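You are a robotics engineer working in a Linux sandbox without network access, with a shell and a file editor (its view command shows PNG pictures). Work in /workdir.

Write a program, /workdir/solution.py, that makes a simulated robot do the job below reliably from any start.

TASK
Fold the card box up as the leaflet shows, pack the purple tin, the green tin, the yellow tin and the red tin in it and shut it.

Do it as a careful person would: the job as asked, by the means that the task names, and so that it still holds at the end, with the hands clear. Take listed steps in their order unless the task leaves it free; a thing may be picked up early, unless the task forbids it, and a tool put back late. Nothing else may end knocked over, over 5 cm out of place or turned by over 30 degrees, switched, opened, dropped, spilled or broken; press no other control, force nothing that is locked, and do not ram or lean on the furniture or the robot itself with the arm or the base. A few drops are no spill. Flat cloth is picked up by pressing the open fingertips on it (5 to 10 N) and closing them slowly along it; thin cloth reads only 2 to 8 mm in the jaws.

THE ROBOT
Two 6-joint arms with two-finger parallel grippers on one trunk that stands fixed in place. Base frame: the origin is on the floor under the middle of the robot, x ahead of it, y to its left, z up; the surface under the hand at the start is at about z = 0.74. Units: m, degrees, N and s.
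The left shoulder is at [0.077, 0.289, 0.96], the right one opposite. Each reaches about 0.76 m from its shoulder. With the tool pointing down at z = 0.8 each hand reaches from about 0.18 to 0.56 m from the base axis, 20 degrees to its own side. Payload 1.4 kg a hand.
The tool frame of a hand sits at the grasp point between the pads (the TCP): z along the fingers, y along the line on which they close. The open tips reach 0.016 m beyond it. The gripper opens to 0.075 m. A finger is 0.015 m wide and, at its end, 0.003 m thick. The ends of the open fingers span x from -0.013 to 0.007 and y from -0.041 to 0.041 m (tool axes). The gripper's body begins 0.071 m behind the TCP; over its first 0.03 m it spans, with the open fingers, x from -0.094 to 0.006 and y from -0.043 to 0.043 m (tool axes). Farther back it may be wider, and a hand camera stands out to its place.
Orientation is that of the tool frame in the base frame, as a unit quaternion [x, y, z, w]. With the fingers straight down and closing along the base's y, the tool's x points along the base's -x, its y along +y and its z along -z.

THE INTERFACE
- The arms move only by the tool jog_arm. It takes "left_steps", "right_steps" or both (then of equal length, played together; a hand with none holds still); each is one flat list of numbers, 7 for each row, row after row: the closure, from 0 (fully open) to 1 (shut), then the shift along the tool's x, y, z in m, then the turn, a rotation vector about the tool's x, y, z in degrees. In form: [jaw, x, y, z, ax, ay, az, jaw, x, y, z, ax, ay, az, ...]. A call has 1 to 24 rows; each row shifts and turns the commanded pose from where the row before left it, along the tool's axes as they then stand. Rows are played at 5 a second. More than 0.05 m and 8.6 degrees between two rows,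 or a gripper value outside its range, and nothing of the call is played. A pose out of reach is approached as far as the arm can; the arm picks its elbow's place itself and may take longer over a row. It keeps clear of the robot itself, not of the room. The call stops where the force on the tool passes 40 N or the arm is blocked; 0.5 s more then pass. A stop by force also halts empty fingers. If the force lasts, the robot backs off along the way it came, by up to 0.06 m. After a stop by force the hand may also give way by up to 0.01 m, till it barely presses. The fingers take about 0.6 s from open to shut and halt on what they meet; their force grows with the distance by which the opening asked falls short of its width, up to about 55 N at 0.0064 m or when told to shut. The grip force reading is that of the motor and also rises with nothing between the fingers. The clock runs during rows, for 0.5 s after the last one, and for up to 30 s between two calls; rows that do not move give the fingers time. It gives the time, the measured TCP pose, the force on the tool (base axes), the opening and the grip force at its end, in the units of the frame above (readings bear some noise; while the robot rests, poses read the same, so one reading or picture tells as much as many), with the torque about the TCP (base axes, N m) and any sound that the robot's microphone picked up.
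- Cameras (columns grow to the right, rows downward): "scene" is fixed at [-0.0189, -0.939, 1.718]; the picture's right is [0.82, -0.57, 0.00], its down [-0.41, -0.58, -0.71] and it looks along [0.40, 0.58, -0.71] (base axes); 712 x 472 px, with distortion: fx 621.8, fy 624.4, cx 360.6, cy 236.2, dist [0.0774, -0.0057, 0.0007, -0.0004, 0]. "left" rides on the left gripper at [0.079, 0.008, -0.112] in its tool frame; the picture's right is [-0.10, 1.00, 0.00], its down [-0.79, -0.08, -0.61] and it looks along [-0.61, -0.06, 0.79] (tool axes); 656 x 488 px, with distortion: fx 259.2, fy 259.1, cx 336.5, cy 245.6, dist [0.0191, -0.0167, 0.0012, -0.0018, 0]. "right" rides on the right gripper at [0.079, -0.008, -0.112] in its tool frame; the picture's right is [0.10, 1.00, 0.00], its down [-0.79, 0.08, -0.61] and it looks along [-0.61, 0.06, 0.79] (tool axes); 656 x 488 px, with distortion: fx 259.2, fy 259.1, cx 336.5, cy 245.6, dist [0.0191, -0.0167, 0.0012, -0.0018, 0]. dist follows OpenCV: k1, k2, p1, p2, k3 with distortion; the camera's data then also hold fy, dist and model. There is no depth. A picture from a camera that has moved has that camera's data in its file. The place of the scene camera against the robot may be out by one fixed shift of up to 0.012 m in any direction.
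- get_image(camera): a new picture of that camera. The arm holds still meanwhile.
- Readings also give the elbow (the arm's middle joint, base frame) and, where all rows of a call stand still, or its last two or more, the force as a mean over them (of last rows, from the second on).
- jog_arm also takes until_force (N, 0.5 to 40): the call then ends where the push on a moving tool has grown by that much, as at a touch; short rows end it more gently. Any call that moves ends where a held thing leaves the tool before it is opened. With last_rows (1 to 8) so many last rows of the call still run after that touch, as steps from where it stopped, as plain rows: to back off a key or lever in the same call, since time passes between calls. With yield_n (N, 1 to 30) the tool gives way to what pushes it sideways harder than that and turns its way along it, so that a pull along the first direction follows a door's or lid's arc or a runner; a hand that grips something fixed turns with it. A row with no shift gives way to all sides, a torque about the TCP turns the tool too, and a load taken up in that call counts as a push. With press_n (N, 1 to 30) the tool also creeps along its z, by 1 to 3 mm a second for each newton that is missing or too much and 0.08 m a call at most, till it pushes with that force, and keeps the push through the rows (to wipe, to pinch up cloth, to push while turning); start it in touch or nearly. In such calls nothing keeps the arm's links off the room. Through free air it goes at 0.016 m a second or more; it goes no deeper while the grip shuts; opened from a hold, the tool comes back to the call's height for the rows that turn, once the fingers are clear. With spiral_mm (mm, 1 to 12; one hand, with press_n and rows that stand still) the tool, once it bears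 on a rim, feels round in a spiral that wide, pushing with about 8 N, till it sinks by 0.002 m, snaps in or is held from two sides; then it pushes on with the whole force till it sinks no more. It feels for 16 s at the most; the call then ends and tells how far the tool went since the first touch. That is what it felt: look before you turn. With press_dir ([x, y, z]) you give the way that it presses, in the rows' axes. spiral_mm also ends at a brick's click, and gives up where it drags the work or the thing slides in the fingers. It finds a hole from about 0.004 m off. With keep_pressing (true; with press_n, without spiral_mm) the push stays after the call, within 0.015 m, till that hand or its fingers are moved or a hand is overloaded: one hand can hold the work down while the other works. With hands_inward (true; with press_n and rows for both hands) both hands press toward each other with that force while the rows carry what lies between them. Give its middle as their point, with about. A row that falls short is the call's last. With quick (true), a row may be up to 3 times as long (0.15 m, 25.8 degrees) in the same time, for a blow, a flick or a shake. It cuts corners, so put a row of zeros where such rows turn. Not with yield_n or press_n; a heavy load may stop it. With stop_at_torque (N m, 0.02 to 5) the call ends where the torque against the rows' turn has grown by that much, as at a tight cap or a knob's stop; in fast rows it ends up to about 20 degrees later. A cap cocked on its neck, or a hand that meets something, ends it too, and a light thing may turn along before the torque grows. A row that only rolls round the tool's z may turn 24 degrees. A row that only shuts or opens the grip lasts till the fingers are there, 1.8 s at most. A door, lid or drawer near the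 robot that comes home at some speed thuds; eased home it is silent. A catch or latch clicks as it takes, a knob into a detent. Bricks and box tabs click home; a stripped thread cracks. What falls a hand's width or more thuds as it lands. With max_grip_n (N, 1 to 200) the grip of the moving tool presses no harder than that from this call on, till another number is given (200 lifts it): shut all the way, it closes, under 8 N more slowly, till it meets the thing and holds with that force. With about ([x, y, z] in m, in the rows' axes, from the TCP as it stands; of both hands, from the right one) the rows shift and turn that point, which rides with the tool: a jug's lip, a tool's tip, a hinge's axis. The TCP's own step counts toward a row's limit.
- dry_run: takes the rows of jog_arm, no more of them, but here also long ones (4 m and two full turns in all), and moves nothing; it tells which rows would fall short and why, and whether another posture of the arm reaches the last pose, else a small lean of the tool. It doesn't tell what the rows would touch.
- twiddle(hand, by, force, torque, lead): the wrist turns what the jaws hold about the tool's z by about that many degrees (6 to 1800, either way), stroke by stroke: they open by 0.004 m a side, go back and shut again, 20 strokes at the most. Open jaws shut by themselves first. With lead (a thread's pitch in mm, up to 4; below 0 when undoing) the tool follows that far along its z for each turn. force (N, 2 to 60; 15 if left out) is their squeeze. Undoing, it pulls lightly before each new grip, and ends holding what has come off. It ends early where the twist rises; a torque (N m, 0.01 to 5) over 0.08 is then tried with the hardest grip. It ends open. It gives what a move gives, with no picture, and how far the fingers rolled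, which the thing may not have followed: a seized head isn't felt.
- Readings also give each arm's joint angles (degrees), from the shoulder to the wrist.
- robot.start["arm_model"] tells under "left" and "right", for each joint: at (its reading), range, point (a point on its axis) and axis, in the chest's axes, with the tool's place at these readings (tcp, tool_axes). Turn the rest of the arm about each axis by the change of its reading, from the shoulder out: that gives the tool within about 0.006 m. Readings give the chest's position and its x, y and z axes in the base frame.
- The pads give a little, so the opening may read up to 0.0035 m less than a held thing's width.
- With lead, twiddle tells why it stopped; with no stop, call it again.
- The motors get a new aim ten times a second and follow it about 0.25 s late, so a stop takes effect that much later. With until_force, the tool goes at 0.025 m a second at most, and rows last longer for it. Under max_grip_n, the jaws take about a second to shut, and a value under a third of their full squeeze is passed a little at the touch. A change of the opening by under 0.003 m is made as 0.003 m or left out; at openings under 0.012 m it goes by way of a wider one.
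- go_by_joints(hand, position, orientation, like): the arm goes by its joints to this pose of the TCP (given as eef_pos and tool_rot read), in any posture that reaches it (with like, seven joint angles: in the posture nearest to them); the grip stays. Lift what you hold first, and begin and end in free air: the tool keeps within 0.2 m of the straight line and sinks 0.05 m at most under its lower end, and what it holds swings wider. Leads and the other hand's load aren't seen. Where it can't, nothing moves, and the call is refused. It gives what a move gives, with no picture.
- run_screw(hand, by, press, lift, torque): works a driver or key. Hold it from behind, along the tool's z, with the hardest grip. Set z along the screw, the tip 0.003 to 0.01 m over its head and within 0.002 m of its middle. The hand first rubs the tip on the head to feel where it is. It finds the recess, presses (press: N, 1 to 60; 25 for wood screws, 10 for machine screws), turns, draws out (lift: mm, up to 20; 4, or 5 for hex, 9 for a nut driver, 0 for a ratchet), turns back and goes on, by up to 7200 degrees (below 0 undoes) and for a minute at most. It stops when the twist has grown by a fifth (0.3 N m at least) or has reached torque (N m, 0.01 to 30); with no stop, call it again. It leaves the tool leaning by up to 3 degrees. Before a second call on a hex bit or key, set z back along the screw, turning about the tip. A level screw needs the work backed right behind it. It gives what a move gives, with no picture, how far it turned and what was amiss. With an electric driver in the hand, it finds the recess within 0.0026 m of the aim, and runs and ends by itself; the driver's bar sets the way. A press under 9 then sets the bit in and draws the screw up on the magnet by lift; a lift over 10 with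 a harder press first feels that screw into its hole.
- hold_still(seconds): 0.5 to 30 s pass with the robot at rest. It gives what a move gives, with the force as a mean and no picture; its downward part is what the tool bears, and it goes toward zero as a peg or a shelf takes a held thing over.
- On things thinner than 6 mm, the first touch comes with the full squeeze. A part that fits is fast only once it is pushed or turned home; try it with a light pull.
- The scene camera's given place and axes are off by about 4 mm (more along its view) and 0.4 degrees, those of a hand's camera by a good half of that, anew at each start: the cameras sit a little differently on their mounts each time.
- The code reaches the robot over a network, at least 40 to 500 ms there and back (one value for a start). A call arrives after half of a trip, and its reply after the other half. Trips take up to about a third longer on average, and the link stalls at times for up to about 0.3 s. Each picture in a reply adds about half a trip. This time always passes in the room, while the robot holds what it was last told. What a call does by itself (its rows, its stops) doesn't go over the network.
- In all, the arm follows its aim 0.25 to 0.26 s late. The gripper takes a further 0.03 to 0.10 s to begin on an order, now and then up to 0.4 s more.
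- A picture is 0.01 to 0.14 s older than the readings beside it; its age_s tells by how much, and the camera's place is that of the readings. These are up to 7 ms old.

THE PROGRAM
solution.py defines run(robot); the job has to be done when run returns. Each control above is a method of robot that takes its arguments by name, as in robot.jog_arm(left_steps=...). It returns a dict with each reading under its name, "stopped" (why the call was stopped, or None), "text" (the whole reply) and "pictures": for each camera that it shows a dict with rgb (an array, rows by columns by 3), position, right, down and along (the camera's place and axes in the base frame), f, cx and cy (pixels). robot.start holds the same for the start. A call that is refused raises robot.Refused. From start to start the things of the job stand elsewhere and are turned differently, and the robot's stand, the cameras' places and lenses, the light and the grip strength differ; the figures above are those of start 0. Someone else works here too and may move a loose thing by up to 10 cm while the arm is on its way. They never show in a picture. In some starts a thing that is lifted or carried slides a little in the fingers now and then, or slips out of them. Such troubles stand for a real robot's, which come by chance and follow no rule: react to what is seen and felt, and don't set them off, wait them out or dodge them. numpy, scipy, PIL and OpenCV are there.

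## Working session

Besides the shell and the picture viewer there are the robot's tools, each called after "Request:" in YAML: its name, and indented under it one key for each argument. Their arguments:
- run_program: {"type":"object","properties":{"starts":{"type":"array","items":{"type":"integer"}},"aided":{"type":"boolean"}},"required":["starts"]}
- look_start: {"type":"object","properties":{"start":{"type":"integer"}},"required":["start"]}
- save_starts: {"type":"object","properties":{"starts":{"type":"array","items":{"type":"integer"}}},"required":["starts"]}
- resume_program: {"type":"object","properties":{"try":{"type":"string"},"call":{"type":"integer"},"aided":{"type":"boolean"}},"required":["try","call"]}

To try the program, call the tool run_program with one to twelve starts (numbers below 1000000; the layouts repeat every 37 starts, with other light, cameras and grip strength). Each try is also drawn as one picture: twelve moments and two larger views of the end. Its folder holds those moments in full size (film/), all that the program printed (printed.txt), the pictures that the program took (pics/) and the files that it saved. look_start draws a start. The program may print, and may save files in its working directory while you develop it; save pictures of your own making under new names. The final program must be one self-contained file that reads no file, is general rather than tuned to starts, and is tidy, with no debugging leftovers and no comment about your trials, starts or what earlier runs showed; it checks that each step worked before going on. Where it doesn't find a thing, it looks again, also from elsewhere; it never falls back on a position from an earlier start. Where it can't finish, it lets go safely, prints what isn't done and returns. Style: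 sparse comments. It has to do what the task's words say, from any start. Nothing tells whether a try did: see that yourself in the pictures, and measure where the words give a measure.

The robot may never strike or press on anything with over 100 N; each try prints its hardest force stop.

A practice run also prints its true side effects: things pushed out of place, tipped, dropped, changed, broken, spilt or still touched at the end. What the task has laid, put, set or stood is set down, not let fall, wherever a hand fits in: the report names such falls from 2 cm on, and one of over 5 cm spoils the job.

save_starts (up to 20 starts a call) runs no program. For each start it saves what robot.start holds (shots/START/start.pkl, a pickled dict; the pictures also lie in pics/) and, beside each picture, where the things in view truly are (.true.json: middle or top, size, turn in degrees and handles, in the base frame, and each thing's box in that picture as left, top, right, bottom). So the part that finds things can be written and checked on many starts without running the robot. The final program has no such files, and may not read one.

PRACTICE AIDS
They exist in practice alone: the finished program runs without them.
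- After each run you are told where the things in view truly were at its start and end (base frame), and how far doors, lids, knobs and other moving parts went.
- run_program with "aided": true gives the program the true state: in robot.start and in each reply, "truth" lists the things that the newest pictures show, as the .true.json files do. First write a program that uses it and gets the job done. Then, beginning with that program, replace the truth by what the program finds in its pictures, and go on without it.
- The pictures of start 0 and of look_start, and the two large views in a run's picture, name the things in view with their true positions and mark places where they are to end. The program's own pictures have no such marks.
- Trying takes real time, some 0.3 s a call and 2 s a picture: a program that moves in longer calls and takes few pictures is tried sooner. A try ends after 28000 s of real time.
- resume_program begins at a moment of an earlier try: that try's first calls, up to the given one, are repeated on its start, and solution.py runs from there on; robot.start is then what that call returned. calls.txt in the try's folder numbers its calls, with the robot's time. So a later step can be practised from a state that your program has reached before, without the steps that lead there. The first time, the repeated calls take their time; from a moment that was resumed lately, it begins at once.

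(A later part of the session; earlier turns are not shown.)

View /workdir/tmp/m.png

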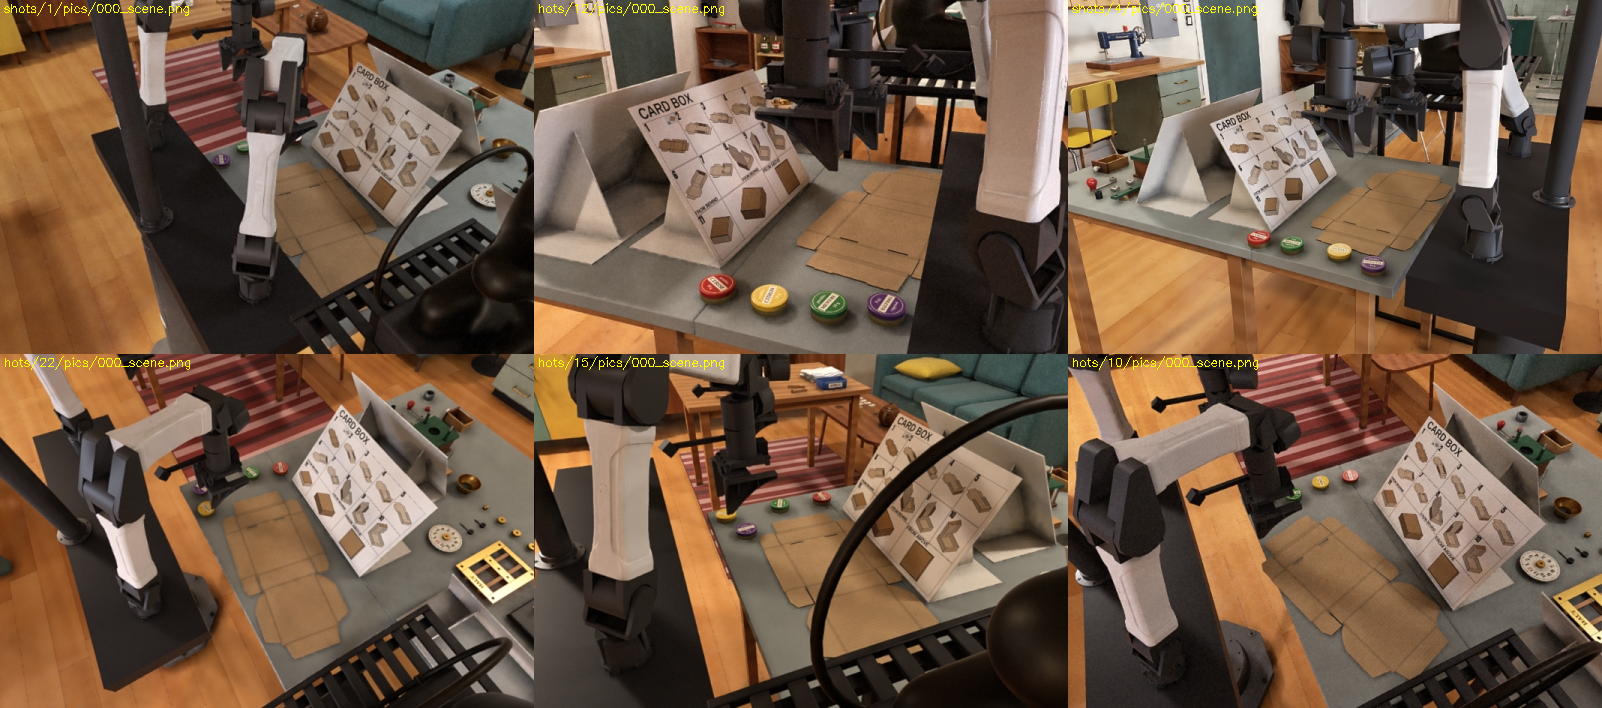

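```bash
cd /workdir; ls; ls src tools; wc -l src/*.py
```

```text
__pycache__
pics
runs
shots
solution.py
src
start0
tmp
tools
src:
a_kin.py
b_box.py
c_see.py
d_rig.py
e_acts.py
f_lid.py
old
x_exp.py

tools:
dev.py
mk.sh
mock.py
montage.py
  186 src/a_kin.py
   83 src/b_box.py
   78 src/c_see.py
  321 src/d_rig.py
  316 src/e_acts.py
  169 src/f_lid.py
   84 src/x_exp.py
 1237 total
```

```bash
cd /workdir; cat src/a_kin.py src/b_box.py
```

```text
"""Folds the card box, packs the four tins and shuts the lid. Lengths are in mm, angles in degrees."""
import re
from collections import namedtuple

import cv2
import numpy as np
from scipy.optimize import least_squares
from scipy.sparse.csgraph import dijkstra
from scipy.spatial.distance import cdist
from scipy.spatial.transform import Rotation

HANDS = ('left', 'right')
OTHER = {'left': 'right', 'right': 'left'}
SIDE = {'left': 1, 'right': -1}
TABLE = 740.0


class Trouble(Exception):
    pass


# Poses are 4 x 4 matrices; most of these functions also take stacks of them.

def sin(a):
    return np.sin(np.radians(a))


def cos(a):
    return np.cos(np.radians(a))


def atan(y, x):
    return np.degrees(np.arctan2(y, x))


def shift(x=0.0, y=0.0, z=0.0):
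    p = np.stack(np.broadcast_arrays(x, y, z), -1)
    T = np.tile(np.eye(4), p.shape[:-1] + (1, 1))
    T[..., :3, 3] = p
    return T


def turn(i, j, angle):
    T = np.tile(np.eye(4), np.shape(angle) + (1, 1))
    T[..., i, i] = T[..., j, j] = cos(angle)
    T[..., j, i], T[..., i, j] = sin(angle), -sin(angle)
    return T


def rx(angle):
    return turn(1, 2, angle)


def ry(angle):
    return turn(2, 0, angle)


def rz(angle):
    return turn(0, 1, angle)


inv, norm = np.linalg.inv, np.linalg.norm


def frame(R, p):
    T = shift(*p)
    T[:3, :3] = R
    return T


def twist(v):
    return frame(Rotation.from_rotvec(v[3:], degrees=True).as_matrix(), v[:3])


def untwist(T):
    return np.r_[T[:3, 3], Rotation.from_matrix(T[:3, :3]).as_rotvec(degrees=True)]


def apply(T, points):
    points = np.asarray(points, float)
    out = np.atleast_2d(points) @ np.swapaxes(T[..., :3, :3], -1, -2) + T[..., None, :3, 3]
    return out[..., 0, :] if points.ndim == 1 else out


def flatten(T):
    return shift(T[0, 3], T[1, 3], TABLE) @ rz(atan(T[1, 0], T[0, 0]))


def grid(*axes):
    """All combinations of the values, one column for each axis."""
    return [a.reshape(-1, 1) for a in np.meshgrid(*axes, indexing='ij')]


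DOWN = ry(180)


def ori(roll=0, tilt=0, toward=0):
    """Fingers down, rolled about the vertical, then the tips leaned by tilt toward a heading."""
    return rz(toward) @ ry(-tilt) @ rz(roll - toward) @ DOWN


# The arms. Joint angles are in the right arm's sense for both.

UPPER, FORE, FORE_BEND, WRIST = 264.0, np.hypot(245, 60), atan(60, 245), 74.0
TOOL = ry(90) @ shift(43.9, 0, 166.3)
LOWEST = np.array([-148, -88, 2, -88, -88, -118])
HIGHEST = np.array([148, 118, 175, 88, 88, 118])
STIFFNESS = np.array([5760.0, 6110, 4890, 244, 244, 192])
STICTION = np.array([0.08, 0.2, 0.1, 0.4, 0.42, 0.5])
FLEX = np.array([0.25, 0.38, 0.38, 0.18, 0.18, 0.05])
GAPE = 75.0
TIP = np.array([0, 0, 16.0])


def shoulder(hand):
    return shift(60, 300 * SIDE[hand], 960)


def chain(hand, q):
    """The frame of each joint, and the tool's."""
    q = np.moveaxis(q, -1, 0)
    frames = [shoulder(hand) @ rz(q[0])]
    for link in (shift(20) @ ry(q[1]), shift(z=UPPER) @ ry(q[2]), shift(-60, 0, 245) @ ry(q[3] - 90),
                 shift(WRIST) @ rz(-q[4]), rx(q[5]), TOOL):
        frames.append(frames[-1] @ link)
    return frames


def fk(hand, q):
    return chain(hand, q)[-1]


def ik(hand, T):
    """Joint angles for a tool pose, and how far the wrist is within full stretch."""
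    hub = inv(shoulder(hand)) @ T @ inv(TOOL)
    x, y, z = np.moveaxis(hub[..., :3, 3], -1, 0)
    yaw = atan(y, x)
    M = rz(-yaw) @ hub
    pitch = (atan(-M[..., 2, 0], M[..., 0, 0]) + 90) % 360 - 90
    swing = -np.degrees(np.arcsin(np.clip(M[..., 1, 0], -1, 1)))
    M = rz(swing) @ ry(-pitch) @ M
    r, z = np.hypot(x, y) - 20 - WRIST * cos(pitch), z + WRIST * sin(pitch)
    bend = np.degrees(np.arccos(np.clip((r * r + z * z - UPPER ** 2 - FORE ** 2) / (2 * UPPER * FORE), -1, 1)))
    lift, elbow = atan(r, z) - atan(FORE * sin(bend), UPPER + FORE * cos(bend)), bend + FORE_BEND
    q = np.stack([yaw, lift, elbow, pitch + 90 - lift - elbow, swing, atan(M[..., 2, 1], M[..., 1, 1])], -1)
    return q, UPPER + FORE - np.hypot(r, z)


def compliance(hand, q, point):
    """How far each joint yields for each newton along x, y and z at a point of the tool."""
    frames = chain(hand, q)
    place = (frames[-1] @ shift(*np.moveaxis(point, -1, 0)))[..., :3, 3]
    levers = [sign * np.cross(F[..., :3, axis], place - F[..., :3, 3])
              for F, axis, sign in zip(frames, (2, 1, 1, 1, 2, 0), (1, 1, 1, 1, -1, 1))]
    return np.stack(levers, -2) / STIFFNESS[:, None]


def tool_pose(reply, hand):
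    return frame(Rotation.from_quat(reply[hand + '_tool_rot']).as_matrix(), np.multiply(reply[hand + '_eef_pos'], 1000))


def camera_pose(picture):
    u, _, v = np.linalg.svd(np.array([picture['right'], picture['down'], picture['along']], float).T)
    return frame(u @ v, np.multiply(picture['position'], 1000))


# A hand as balls: x, y, z, radius, and with which finger (-1, 0, 1) the ball moves.
FINGER = [(14, 1.8, (5, -1, -6)), (8, 2.5, (4.5, -4, -12)), (0, 3.2, (4, -7, -18)), (-9, 4.5, (2.5, -12, -26)),
          (-20, 6, (1, -12, -24, -36)), (-33, 8.5, (-1.5, -18, -34, -50)), (-52, 12, (-5, -28, -51, -74))]
BALLS = np.array([(x, s * r, z, r, s) for z, r, xs in FINGER for x in xs for s in (-1, 1)]
                 + [(x, y, -72 if y else -85, 14, 0) for x in (-7, -44, -81) for y in (-30, 0, 30)]
                 + [(-44, 0, z, 31, 0) for z in (-105, -135, -166)] + [(79, 0, -125, 22, 0), (35, 0, -115, 18, 0)])
RADII = np.r_[BALLS[:, 3], [42] * 3, [40] * 7]
FROM_TIP = np.r_[norm(BALLS[:, [0, 2]] - TIP[[0, 2]], axis=1), [200] * 10]
BULKY = RADII > 8
ON_FINGER = np.r_[BALLS[:, 4] != 0, [False] * 10]


def balls(hand, q, width):
    frames = chain(hand, q)
    tool = frames[-1]
    spread = (np.asarray(width)[..., None] / 2 * BALLS[:, 4])[..., None] * tool[..., None, :3, 1]
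    wrist = apply(frames[3], [(WRIST, 0, 50), (35, 0, 50), (0, 0, 0)])
    fore = apply(frames[2], [(-60, 0, z) for z in (200, 150, 100, 50)] + [(0, 0, 0)])
    upper = apply(frames[1], [(0, 0, 200), (0, 0, 130)])
    return np.concatenate([apply(tool, BALLS[:, :3]) + spread, wrist, fore, upper], -2)


# The blank lying flat: origin under the middle of the base, y toward the front wall, card from z = 0 to 3.

Panel = namedtuple('Panel', 'parent hinge heading outline')
CARD, WALL, TIN_RADIUS, TIN_HEIGHT = 3.0, 86.5, 27.5, 20.0


def mirrored(half):
    return half + [(-x, y) for x, y in reversed(half)]


def blank():
    panels = {
        'base': Panel(None, (0, 0), 0, mirrored([(86.5, -86.5), (86.5, 86.5)])),
        'front': Panel('base', (0, 86.5), 90, mirrored([(88, 86.5), (88, 137.5)])),
        'top': Panel('front', (0, 137.5), 90, mirrored([(83, 137.5), (83, 144.4)])),
        'inner': Panel('top', (0, 144.4), 90, mirrored([(82, 144.4), (80.5, 194.5)])),
        'back': Panel('base', (0, -86.5), -90, mirrored([(88, -137.7), (88, -86.5)])),
        'lid': Panel('back', (0, -137.7), -90, mirrored([(81.7, -301), (81.7, -137.7)])),
        'tuck': Panel('lid', (0, -301), -90, mirrored([(65, -344.5), (76, -301)]))}
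    ear = [(89.5, 83.2), (135.7, 83.2), (135.7, 124), (125.5, 143.4), (89.5, 143.4)]
    wing = [(81.7, -294.5), (124.3, -279.5), (124.3, -191), (120, -183), (113, -170), (104, -159), (93, -149), (81.7, -144)]
    for s, end in ((-1, 'near '), (1, 'far ')):
        heading = 90 - 90 * s
        for name, parent, hinge, out, outline in (
                ('side', 'base', (86.5, 0), heading, [(86.5, -83.5), (137.7, -83.5), (137.7, 83.5), (86.5, 83.5)]),
                ('front ear', end + 'side', (112.6, 83.2), 90, ear),
                ('back ear', end + 'side', (112.6, -83.2), -90, [(x, -y) for x, y in reversed(ear)]),
                ('wing', 'lid', (81.7, -235), heading, wing)):
            panels[end + name] = Panel(parent, (s * hinge[0], hinge[1]), out, [(s * x, y) for x, y in outline[::s]])
    return panels


PANELS = blank()
CREASES = {name: shift(*p.hinge, CARD / 2) @ rz(p.heading) for name, p in PANELS.items()}
LENGTHS = {name: apply(inv(CREASES[name]), np.c_[p.outline, np.zeros(len(p.outline))])[:, 0].max() for name, p in PANELS.items()}
Solid = namedtuple('Solid', 'pose half rounding')


class Box:
    def __init__(self, pose, angles=None):
        self.pose = pose
        self.angles = {name: 0.0 for name in PANELS} | (angles or {})

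    def but(self, angles):
        return Box(self.pose, self.angles | angles)

    def pick(self, index):
        """Of angles that differ between ways and along them, the indexed part."""
        return Box(self.pose, {name: np.atleast_2d(a)[index if len(np.atleast_2d(a)) > 1 else (slice(None),) + index[1:]] if np.ndim(a) else a
                               for name, a in self.angles.items()})

    def panel(self, name):
        """Takes a panel's points from the flat blank to where they are now."""
        if name is None:
            return self.pose
        return self.crease(name) @ ry(-np.asarray(self.angles[name])) @ inv(CREASES[name])

    def crease(self, name):
        """On the crease: x outward in the plane of the panel it hangs on, z to the side that it folds to."""
        return self.panel(PANELS[name].parent) @ CREASES[name]

    def solids(self):
        out = {}
        for name, panel in PANELS.items():
            low, high = np.min(panel.outline, 0), np.max(panel.outline, 0)
            out[name] = Solid(self.panel(name) @ shift(*(low + high) / 2, CARD / 2), np.r_[high - low, CARD] / 2, 0)
        return out


def distance(solid, points):
    d = np.abs(apply(inv(solid.pose), points)) - solid.half
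    across = np.hypot(np.maximum(d[..., 0], 0), np.maximum(d[..., 1], 0)) - solid.rounding
    return np.hypot(np.maximum(across, 0), np.maximum(d[..., 2], 0)) + np.minimum(np.maximum(across, d[..., 2]), 0)


def tin_solid(place):
    return Solid(shift(*place[:2], place[2] + TIN_HEIGHT / 2), np.array([0, 0, TIN_HEIGHT / 2]), TIN_RADIUS)


BOARD = Solid(shift(0, 0, 858), np.array([165, 480, 40]), 0)
FIXTURES = {'table': Solid(shift(400, 0, TABLE - 100), np.array([2000, 2000, 100]), 0), 'board': BOARD._replace(half=BOARD.half - [20, 0, 0])}
```

```bash
cd /workdir; cat src/c_see.py src/d_rig.py
```

```text
HALF_OUTLINE = [(0, 194.5), (31, 194.5), (32, 197.3), (63, 197.3), (64, 194.5), (80.5, 194.5), (83, 139), (88, 139), None,
                (89.5, 143.4), (125.5, 143.4), (135.7, 124), (135.7, 83.8), (137.7, 83.8), (137.7, -83.8), (135.7, -83.8),
                (135.7, -124), (125.5, -143.4), (89.5, -143.4), None, (83, -144.5), (93, -149), (104, -159), (113, -170),
                (120, -183), (124.3, -191), (124.3, -279.5), (83, -294), None, (76, -302), (65, -344.5), (0, -344.5)]

def samples(line, step=4.0):
    P, N = [], []
    for a, b in zip(line[:-1], line[1:]):
        if a is None or b is None: continue
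        a, b = np.array(a, float), np.array(b, float); L = np.linalg.norm(b - a)
        n = int(L / step)
        for i in range(n):
            p = a + (b - a) * (i + 0.5) / n; t = (b - a) / L
            for m in (1, -1):
                P.append([m * p[0], p[1], 3.0]); N.append([-m * t[1], t[0], 0])
    return np.array(P), np.array(N)
RIM, RIM_N = samples(HALF_OUTLINE)

def project(p, X):
    z = np.maximum(X[..., 2], 1)
    x, y = X[..., 0] / z, X[..., 1] / z
    k1, k2, p1, p2, k3 = p['dist']
    r2 = np.minimum(x * x + y * y, 3.0)
    g = 1 + r2 * (k1 + r2 * (k2 + r2 * k3))
    u = x * g + 2 * p1 * x * y + p2 * (r2 + 2 * x * x)
    v = y * g + p1 * (r2 + 2 * y * y) + 2 * p2 * x * y
    return np.stack([p['f'] * u + p['cx'], p['fy'] * v + p['cy']], -1)

def sample(im, uv):
    uv = uv.astype(np.float32)
    s = uv.shape[:-1]
    uv = uv.reshape(s[0], -1, 2)
    return cv2.remap(im, uv[..., 0], uv[..., 1], cv2.INTER_LINEAR, borderMode=cv2.BORDER_CONSTANT, borderValue=np.nan).reshape(s)

def fit_flat(p, V, mask=None, ranges=(30, 20, 12, 8, 5, 3, 3)):
    rgb = p['rgb'].astype(np.float32)
    sm = cv2.GaussianBlur(rgb, (0, 0), 0.8)
    F = np.log(sm[..., 0] + 8) - np.log(sm[..., 2] + 8)
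    g = project(p, apply(V, np.array([[x, y, 3] for x in np.linspace(-80, 80, 9) for y in np.linspace(-280, 160, 20)])))
    lum = sm.sum(2)
    f = sample(F, g); l = sample(lum, g); ok = np.isfinite(f) & (l > 0.6 * np.nanpercentile(l, 80))
    card = np.median(f[ok])
    Cs = np.exp(-((F - card) / 0.22) ** 2).astype(np.float32)
    dark = cv2.dilate((lum < 0.42 * np.median(l[ok])).astype(np.uint8), np.ones((1, 1)))
    dark = cv2.dilate(cv2.morphologyEx(dark, cv2.MORPH_OPEN, np.ones((7, 7))), np.ones((7, 7)))
    if mask is not None: dark |= mask
    Cs[dark > 0] = np.nan
    rel = sm[..., 0] - sm[..., 2] * np.exp(card - 0.5)
    rel = (rel / np.median(sample(rel, g)[ok])).astype(np.float32); rel[dark > 0] = np.nan
    V0 = V.copy()
    for R in ranges:
        X = apply(V, RIM); uv = project(p, X)
        t = project(p, apply(V, RIM + np.cross(RIM_N, [0, 0, 1]))) - uv
        n = np.c_[t[:, 1], -t[:, 0]]; n /= np.linalg.norm(n, axis=1)[:, None] + 1e-9
        n *= np.sign(((project(p, apply(V, RIM + RIM_N)) - uv) * n).sum(1))[:, None]
        w = 4 if R > 3 else 2
        s = np.arange(-R - w, R + w + .1, 0.5)
        prof = sample(Cs if R > 3 else rel, uv[:, None] + n[:, None] * s[None, :, None])
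        k = 2 * w
        step = sum(prof[:, k - i:len(s) - k - i] - prof[:, k + i:len(s) - k + i] for i in range(1, k + 1)) / k
        step = np.nan_to_num(step, nan=-1)
        j = step.argmax(1); best = step.max(1); d = s[k:-k][j]
        good = (best > 0.35) & (X[:, 2] > 30) & (j > 0) & (j < step.shape[1] - 1)
        if good.sum() < 20: return None
        target = uv + n * d[:, None]
        for it in range(4):
            X = apply(V, RIM); uv = project(p, X)
            r = ((target - uv) * n).sum(1)
            J = np.stack([((project(p, apply(twist(e * 1e-2), X)) - uv) * n).sum(1) / 1e-2 for e in np.eye(6)], 1)
            W = good / (1 + (r / max(0.7, R / 5)) ** 2) ** 2
            e0 = untwist(V @ inv(V0))
            pr = np.array([1 / 15] * 3 + [1 / 4] * 3) ** 2 * max(1, R / 3) ** 2
            H = J.T @ (J * W[:, None]) + np.diag(pr)
            V = twist(np.linalg.solve(H, J.T @ (W * r) - pr * e0)) @ V
    inl = good & (abs(r) < 1.5)
    return V, inl.sum(), np.sqrt(np.mean(r[inl] ** 2)), np.linalg.inv(H)


# Spread of what is calibrated: joint offsets, the camera's mount, the arm's foot.
CAL_SPREAD = np.r_[[3.5] * 6, [1.5] * 3, [0.23] * 3, [4] * 3, [0.57] * 3]
Step = namedtuple('Step', 'pose width force point', defaults=(None, np.zeros(3), TIP))


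class Arm:
    """One arm's readings, and the model that turns them into true poses."""

    def __init__(self, hand, reply):
        self.hand, self.cal = hand, np.zeros(18)
        self.sag, self.way = np.zeros(6), np.zeros(6)
        self.read(reply)
        self.resync()
        self.gape = GAPE
        self.mount = inv(self.command) @ camera_pose(reply['pictures'][hand])

    def read(self, reply):
        self.q = ik(self.hand, tool_pose(reply, self.hand))[0]
        self.force = -np.array(reply.get(self.hand + '_mean force', reply[self.hand + '_wrist_force']))
        self.width = reply[self.hand + '_grip_width'] * 1000
        self.squeeze = reply[self.hand + '_gripper_force']

    def resync(self):
        self.command, self.aim = fk(self.hand, self.q), self.q - self.sag

    def foot(self, cal):
        return shoulder(self.hand) @ twist(cal[12:]) @ inv(shoulder(self.hand))

    def true(self, q, cal=None):
        cal = self.cal if cal is None else cal
        return self.foot(cal) @ fk(self.hand, q + cal[:6])

    def camera(self, q, cal=None):
        cal = self.cal if cal is None else cal
        return self.true(q, cal) @ self.mount @ twist(cal[6:12])

    def solve(self, T):
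        q, slack = ik(self.hand, inv(self.foot(self.cal)) @ T)
        return q - self.cal[:6], slack

    def balls(self, q, width):
        return apply(self.foot(self.cal), balls(self.hand, q + self.cal[:6], width))

    @property
    def strain(self):
        return ik(self.hand, self.command)[0] - self.sag - self.q

    @property
    def links(self):
        """Joint angles with the flex that lies beyond the encoders."""
        return self.q - FLEX * (self.strain - np.clip(self.strain, -STICTION, STICTION))

    @property
    def pose(self):
        return self.true(self.links)

    @property
    def goal(self):
        return self.true(self.aim)

    def felt(self, point=TIP):
        """Force that the hand exerts at a point of the tool, from how far the joints lag."""
        weight = 1 / (STICTION + 0.1)
        return np.linalg.lstsq(compliance(self.hand, self.q, point) * weight[:, None], self.strain * weight, rcond=None)[0]

    def loaded(self, q, force, point):
        """The joint command under which the arm stands at q and exerts the force."""
        return q + self.sag + (1 + FLEX) * (compliance(self.hand, q, point) @ np.asarray(force, float)[..., None])[..., 0]

    def rows(self, step):
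        q = self.solve(step.pose)[0]
        self.way = np.clip(self.way + (q - self.aim) / (0.5 * STICTION), -1, 1)
        self.aim, self.gape = q, self.gape if step.width is None else float(np.clip(step.width, 0, GAPE))
        target = fk(self.hand, self.loaded(q, step.force, step.point) + 0.7 * self.way * STICTION)
        change = untwist(inv(self.command) @ target)
        rows = []
        for left in range(1 + int(max(norm(change[:3]) / 45, norm(change[3:]) / 8.4)), 0, -1):
            change = untwist(inv(self.command) @ target) / left
            self.command = self.command @ twist(change)
            rows.append([1 - self.gape / GAPE, *change[:3] / 1000, *change[3:]])
        return rows


def between(A, B, pace=25.0, point=TIP):
    """Poses that take a point of the tool along a straight line from A to B."""
    change = untwist(inv(A @ shift(*point)) @ B @ shift(*point))
    count = 1 + int(max(norm(change[:3]) / pace, norm(change[3:]) / 7))
    return [A @ shift(*point) @ twist(change * (i + 1) / count) @ shift(*-point) for i in range(count)]


def reach(q):
    return np.minimum(np.minimum(q - LOWEST, HIGHEST - q).min(-1) / 8, (q[..., 2] - FORE_BEND - 12) / 10)


def off_trunk(hand, q, width):
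    return (distance(BOARD, balls(hand, q, width)) - RADII - 7).min(-1) / 12


def apart(ours, theirs):
    radii = [np.resize(RADII[BULKY], bulk.shape[2]) for bulk in (ours, theirs)]
    reach = radii[0][:, None] + radii[1] + 6
    return np.array([[min((cdist(a[k], b[k]) - reach).min() for k in (0, 1)) for b in theirs] for a in ours]) / 20


def rows_of(conditions, rows, count):
    return {key: value[rows] if np.ndim(value) > 1 and len(value) == count else value for key, value in conditions.items()}


def merit(score, cost):
    return np.minimum(score, 1) + 0.2 * score - cost - 10 * (score < 0.1)


def shortlist(score, cost, count):
    order = np.argsort(-merit(score, np.ravel(cost)))
    return order[score[order] > 0.05][:count]


class Rig:
    """Both arms, what stands around them, and moves that keep clear of it."""

    def __init__(self, robot):
        self.robot = robot
        self.arms = {hand: Arm(hand, robot.start) for hand in HANDS}
        self.box, self.tins, self.fixtures = None, {}, dict(FIXTURES)
        self.views, self.heard, self.busy, self.laden = [], '', set(), set()
        self.calls = 0

    def call(self, name, **args):
        self.calls += 1
        reply = getattr(self.robot, name)(**args)
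        if 'left_eef_pos' in reply:
            for arm in self.arms.values():
                arm.read(reply)
        self.heard += ''.join(line for line in reply.get('text', '').splitlines() if line.startswith('heard'))
        return reply

    def picture(self, camera):
        reply = self.call('get_image', camera=camera)
        self.note(reply)
        return reply['pictures'][camera]

    def play(self, hand, steps, **options):
        """Tells whether all steps were played. Card that slides out of the jaws stops a call, too, but does no harm."""
        arm = self.arms[hand]
        rows = [(i, row) for i, step in enumerate(steps) for row in arm.rows(step)]
        for first in range(0, len(rows), 24):
            reply = self.call('jog_arm', **{hand + '_steps': [x for _, row in rows[first:first + 24] for x in row]}, **options)
            self.text = reply['text']
            if reply['stopped'] or 'out of reach' in reply['text']:
                print('STOP', hand, reply['stopped'] or [l for l in self.text.split('\n') if 'out of reach' in l][0])
                arm.resync()
                slid = re.search(r'row (\d+).*left the tool', reply['stopped'] or '')
                if slid and hand not in self.laden:
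                    return self.play(hand, steps[rows[min(first + int(slid[1]), len(rows)) - 1][0]:], **options)
                return False
        return True

    def move(self, hand, pose, width=None, force=np.zeros(3), point=TIP, pace=25.0, rest=1, **options):
        poses = between(self.arms[hand].goal, pose, pace, point)
        return self.play(hand, [Step(T, width, force, point) for T in poses + [pose] * rest], **options)

    def rate(self, hand, poses, width, force=None, point=TIP, box=None, touch=()):
        """For each row of poses: 1 or more if all are in easy reach and well clear, below 0 if not possible."""
        arm = self.arms[hand]
        q, slack = arm.solve(poses)
        pushed = q if force is None else arm.loaded(q, force, point)
        score = np.minimum(np.minimum(reach(q), reach(pushed)), np.minimum(slack / 10, 1.5)).min(-1)
        live = score > 0
        if live.any():
            width = np.broadcast_to(width, slack.shape)[live]
            clear = self.clearance(arm.balls(q[live], width), (box or self.box).pick((live,)), touch)
            score[live] = np.minimum(score[live], np.minimum(clear, off_trunk(hand, pushed[live], width)).min(-1))
        return score

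    def clearance(self, centres, box, touch):
        need = np.minimum(0.2 * FROM_TIP, 20)
        solids = self.fixtures | {name: tin_solid(place) for name, place in self.tins.items()} | box.solids()
        score = np.full(centres.shape[:-2], 1.5)
        for name, solid in solids.items():
            gap = distance(solid, centres) - RADII
            if name in touch:
                gap = np.where(ON_FINGER, np.inf, gap / need)
            elif name == 'table':
                gap = np.where(FROM_TIP > 15, gap / need, np.inf)
            else:
                gap = gap / (need + 4)
            score = np.minimum(score, gap.min(-1))
        return score

    def bulk(self, hand, poses, width, force=None, point=TIP, **_):
        """For each row of poses, the arm's larger balls where they truly are and where the robot is told to put them."""
        arm = self.arms[hand]
        q = arm.solve(poses)[0]
        told = balls(hand, q if force is None else arm.loaded(q, force, point), width)
        return np.stack([arm.balls(q, width), told], 1)[..., BULKY, :].reshape(len(poses), 2, -1, 3)

    def room(self, hand, bulk):
        other = self.arms[OTHER[hand]]
        told = balls(other.hand, ik(other.hand, other.command)[0], other.width)
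        return apart(bulk, np.array([[other.balls(other.links, other.width), told]])[..., BULKY, :])[:, 0]

    def choose(self, hand, poses, width, cost, what, **conditions):
        """The best row of poses; the other hand makes way unless it is busy."""
        score = self.rate(hand, poses, width, **conditions)
        short = shortlist(score, cost, 150)
        if len(short):
            room = self.room(hand, self.bulk(hand, poses[short], **rows_of(dict(conditions, width=width), short, len(poses))))
            score = np.minimum(score[short], room if OTHER[hand] in self.busy else np.maximum(room, 1))
            best = np.argmax(merit(score, np.ravel(cost)[short]))
            print('  plan', what, hand, 'score %.2f of %.2f' % (score[best], score.max()))
            if score[best] > 0.05:
                if room[best] < 1 and OTHER[hand] not in self.busy:
                    self.park(OTHER[hand])
                return short[best]
        raise Trouble(f'found no way for the {hand} hand to {what}')

    def go(self, hand, pose, width=None):
        """Goes through free air; the other hand makes way if it has to."""
        other, way = OTHER[hand], self.route(hand, pose, width)
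        if other not in self.busy and (way is None or self.room(hand, self.bulk(hand, np.array([way]), GAPE))[0] < 2):
            self.park(other)
            way = self.route(hand, pose, width)
        self.travel(hand, way, width)

    def park(self, hand):
        self.travel(hand, self.route(hand, shift(280, 330 * SIDE[hand], 960) @ DOWN))

    def travel(self, hand, way, width=None):
        arm = self.arms[hand]
        if way is None:
            raise Trouble(f'found no way for the {hand} hand to move')
        if not self.play(hand, [Step(T, width) for T in way + way[-1:] * 2]):
            raise Trouble(f'the {hand} arm was stopped on its way')
        arm.sag += 0.5 * np.clip(arm.aim - arm.q, -2, 2)

    def route(self, hand, pose, width=None):
        """The shortest clear way through raised, withdrawn and random poses, or None."""
        arm = self.arms[hand]
        width = max(arm.gape if width is None else width, arm.width)
        ends = np.array([arm.goal, pose])
        q = arm.solve(ends)[0]
        along_way, turned, x, y, z = np.random.default_rng(0).random((5, 70, 1))
        spots = arm.true(q[0] + (q[1] - q[0]) * np.clip(2 * turned[:, 0, None] - 0.5, 0, 1))
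        spots[:, :3, 3] = ends[0, :3, 3] + (ends[1] - ends[0])[:3, 3] * along_way + np.c_[200 * x - 110, (260 * y - 40) * SIDE[hand], 170 * z]
        near = [shift(z=d) @ ends for d in (30, 70, 130)] + [ends @ shift(z=-d) for d in (30, 70)]
        nodes = np.vstack([q, arm.solve(np.concatenate(near + [spots]))[0]])

        def margins(q):
            true = arm.balls(q, width)
            room = self.room(hand, np.stack([true, balls(hand, q, width)], 1)[..., BULKY, :])
            return np.min([reach(q), self.clearance(true, self.box, ()), off_trunk(hand, q, width), room - 0.2], 0)

        def span(a, b):
            return norm((a - b) * [7, 7, 6, 3, 3, 2], axis=-1)

        scores = margins(nodes)
        wanted = np.minimum(scores[:2], 0.8) - 0.1
        nodes = nodes[(scores > 0.5) | (np.arange(len(nodes)) < 2) | ((np.arange(len(nodes)) < 12) & (scores > wanted.min()))]
        cost, worst = span(nodes[:, None], nodes) + 40, {}
        for _ in range(80):
            before = dijkstra(cost, indices=1, return_predecessors=True)[1]
            path = [0]
            while path[-1] != 1:
                path.append(before[path[-1]])
            legs = [tuple(sorted(leg)) for leg in zip(path, path[1:])]
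            if all(leg in worst for leg in legs):
                break
            for a, b in set(legs) - set(worst):
                q = np.linspace(nodes[a], nodes[b], 3 + int(span(nodes[a], nodes[b]) / 18))
                need = np.minimum(0.8, (wanted + span(q[:, None], nodes[:2]) / 150).min(1))
                lack = np.maximum(need - margins(q), 0)
                worst[a, b] = lack.max()
                cost[a, b] = cost[b, a] = cost[a, b] + 3000 * lack.max() ** 2 + 100 * lack.sum()
        lack = max(worst.get(leg, 9) for leg in legs)
        if lack > 0.2: print('  route', hand, 'lack %.2f' % lack, wanted.round(2))
        if lack > 0.6:
            return None
        way = []
        for a, b in zip(nodes[path], nodes[path[1:]]):
            way += list(arm.true(np.linspace(a, b, 1 + len(between(arm.true(a), arm.true(b), 35)))[1:]))
        return way

    def land(self, hand, pose, point=TIP):
        """Lowers the hand till it touches; tells how much higher than in the pose that was."""
        arm = self.arms[hand]
        self.move(hand, shift(z=7) @ pose, pace=10, rest=2)
        free = arm.force[2]
        for height in (3.5, 1.5, -0.5, -2.5, -5, -8, -12, -17):
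            self.move(hand, shift(z=height) @ pose, rest=2)
            if arm.force[2] < free - 3.5:
                rise = apply(arm.pose, point)[2] - apply(pose, point)[2]
                print('  land', hand, height, 'F %.1f -> %.1f rise %.1f' % (free, arm.force[2], rise), (apply(arm.pose, point) - apply(pose, point))[:2].round(1))
                return rise
        raise Trouble(f'the {hand} hand felt nothing under it')

    def survey(self, hand):
        arm, pic = self.arms[hand], self.picture(hand)
        fit = fit_flat(pic, inv(arm.camera(arm.q)) @ self.box.pose)
        if fit and fit[1] > 60:
            self.views.append((hand, arm.q.copy(), fit[0], fit[3]))
            self.adjust()
        return fit

    def adjust(self):
        weights = [np.linalg.cholesky(inv(v[3] + np.diag([1.0] * 3 + [0.17 ** 2] * 3))).T for v in self.views]

        def residual(z):
            cal = dict(zip(HANDS, z[:36].reshape(2, 18)))
            out = [z[:36] / np.tile(CAL_SPREAD, 2)]
            for (hand, q, V, _), W in zip(self.views, weights):
                out.append(W @ untwist(inv(self.arms[hand].camera(q, cal[hand])) @ shift(z[36], z[37], TABLE) @ rz(z[38]) @ inv(V)))
            return np.concatenate(out)

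        B = self.box.pose
        guess = np.concatenate([self.arms[h].cal for h in HANDS] + [[B[0, 3], B[1, 3], atan(B[1, 0], B[0, 0])]])
        z = least_squares(residual, guess, loss='soft_l1', f_scale=2.0, x_scale=np.r_[CAL_SPREAD, CAL_SPREAD, 5, 5, 1], max_nfev=8).x
        for hand, cal in zip(HANDS, z[:36].reshape(2, 18)):
            self.arms[hand].cal = cal
        self.box.pose = shift(z[36], z[37], TABLE) @ rz(z[38])
```

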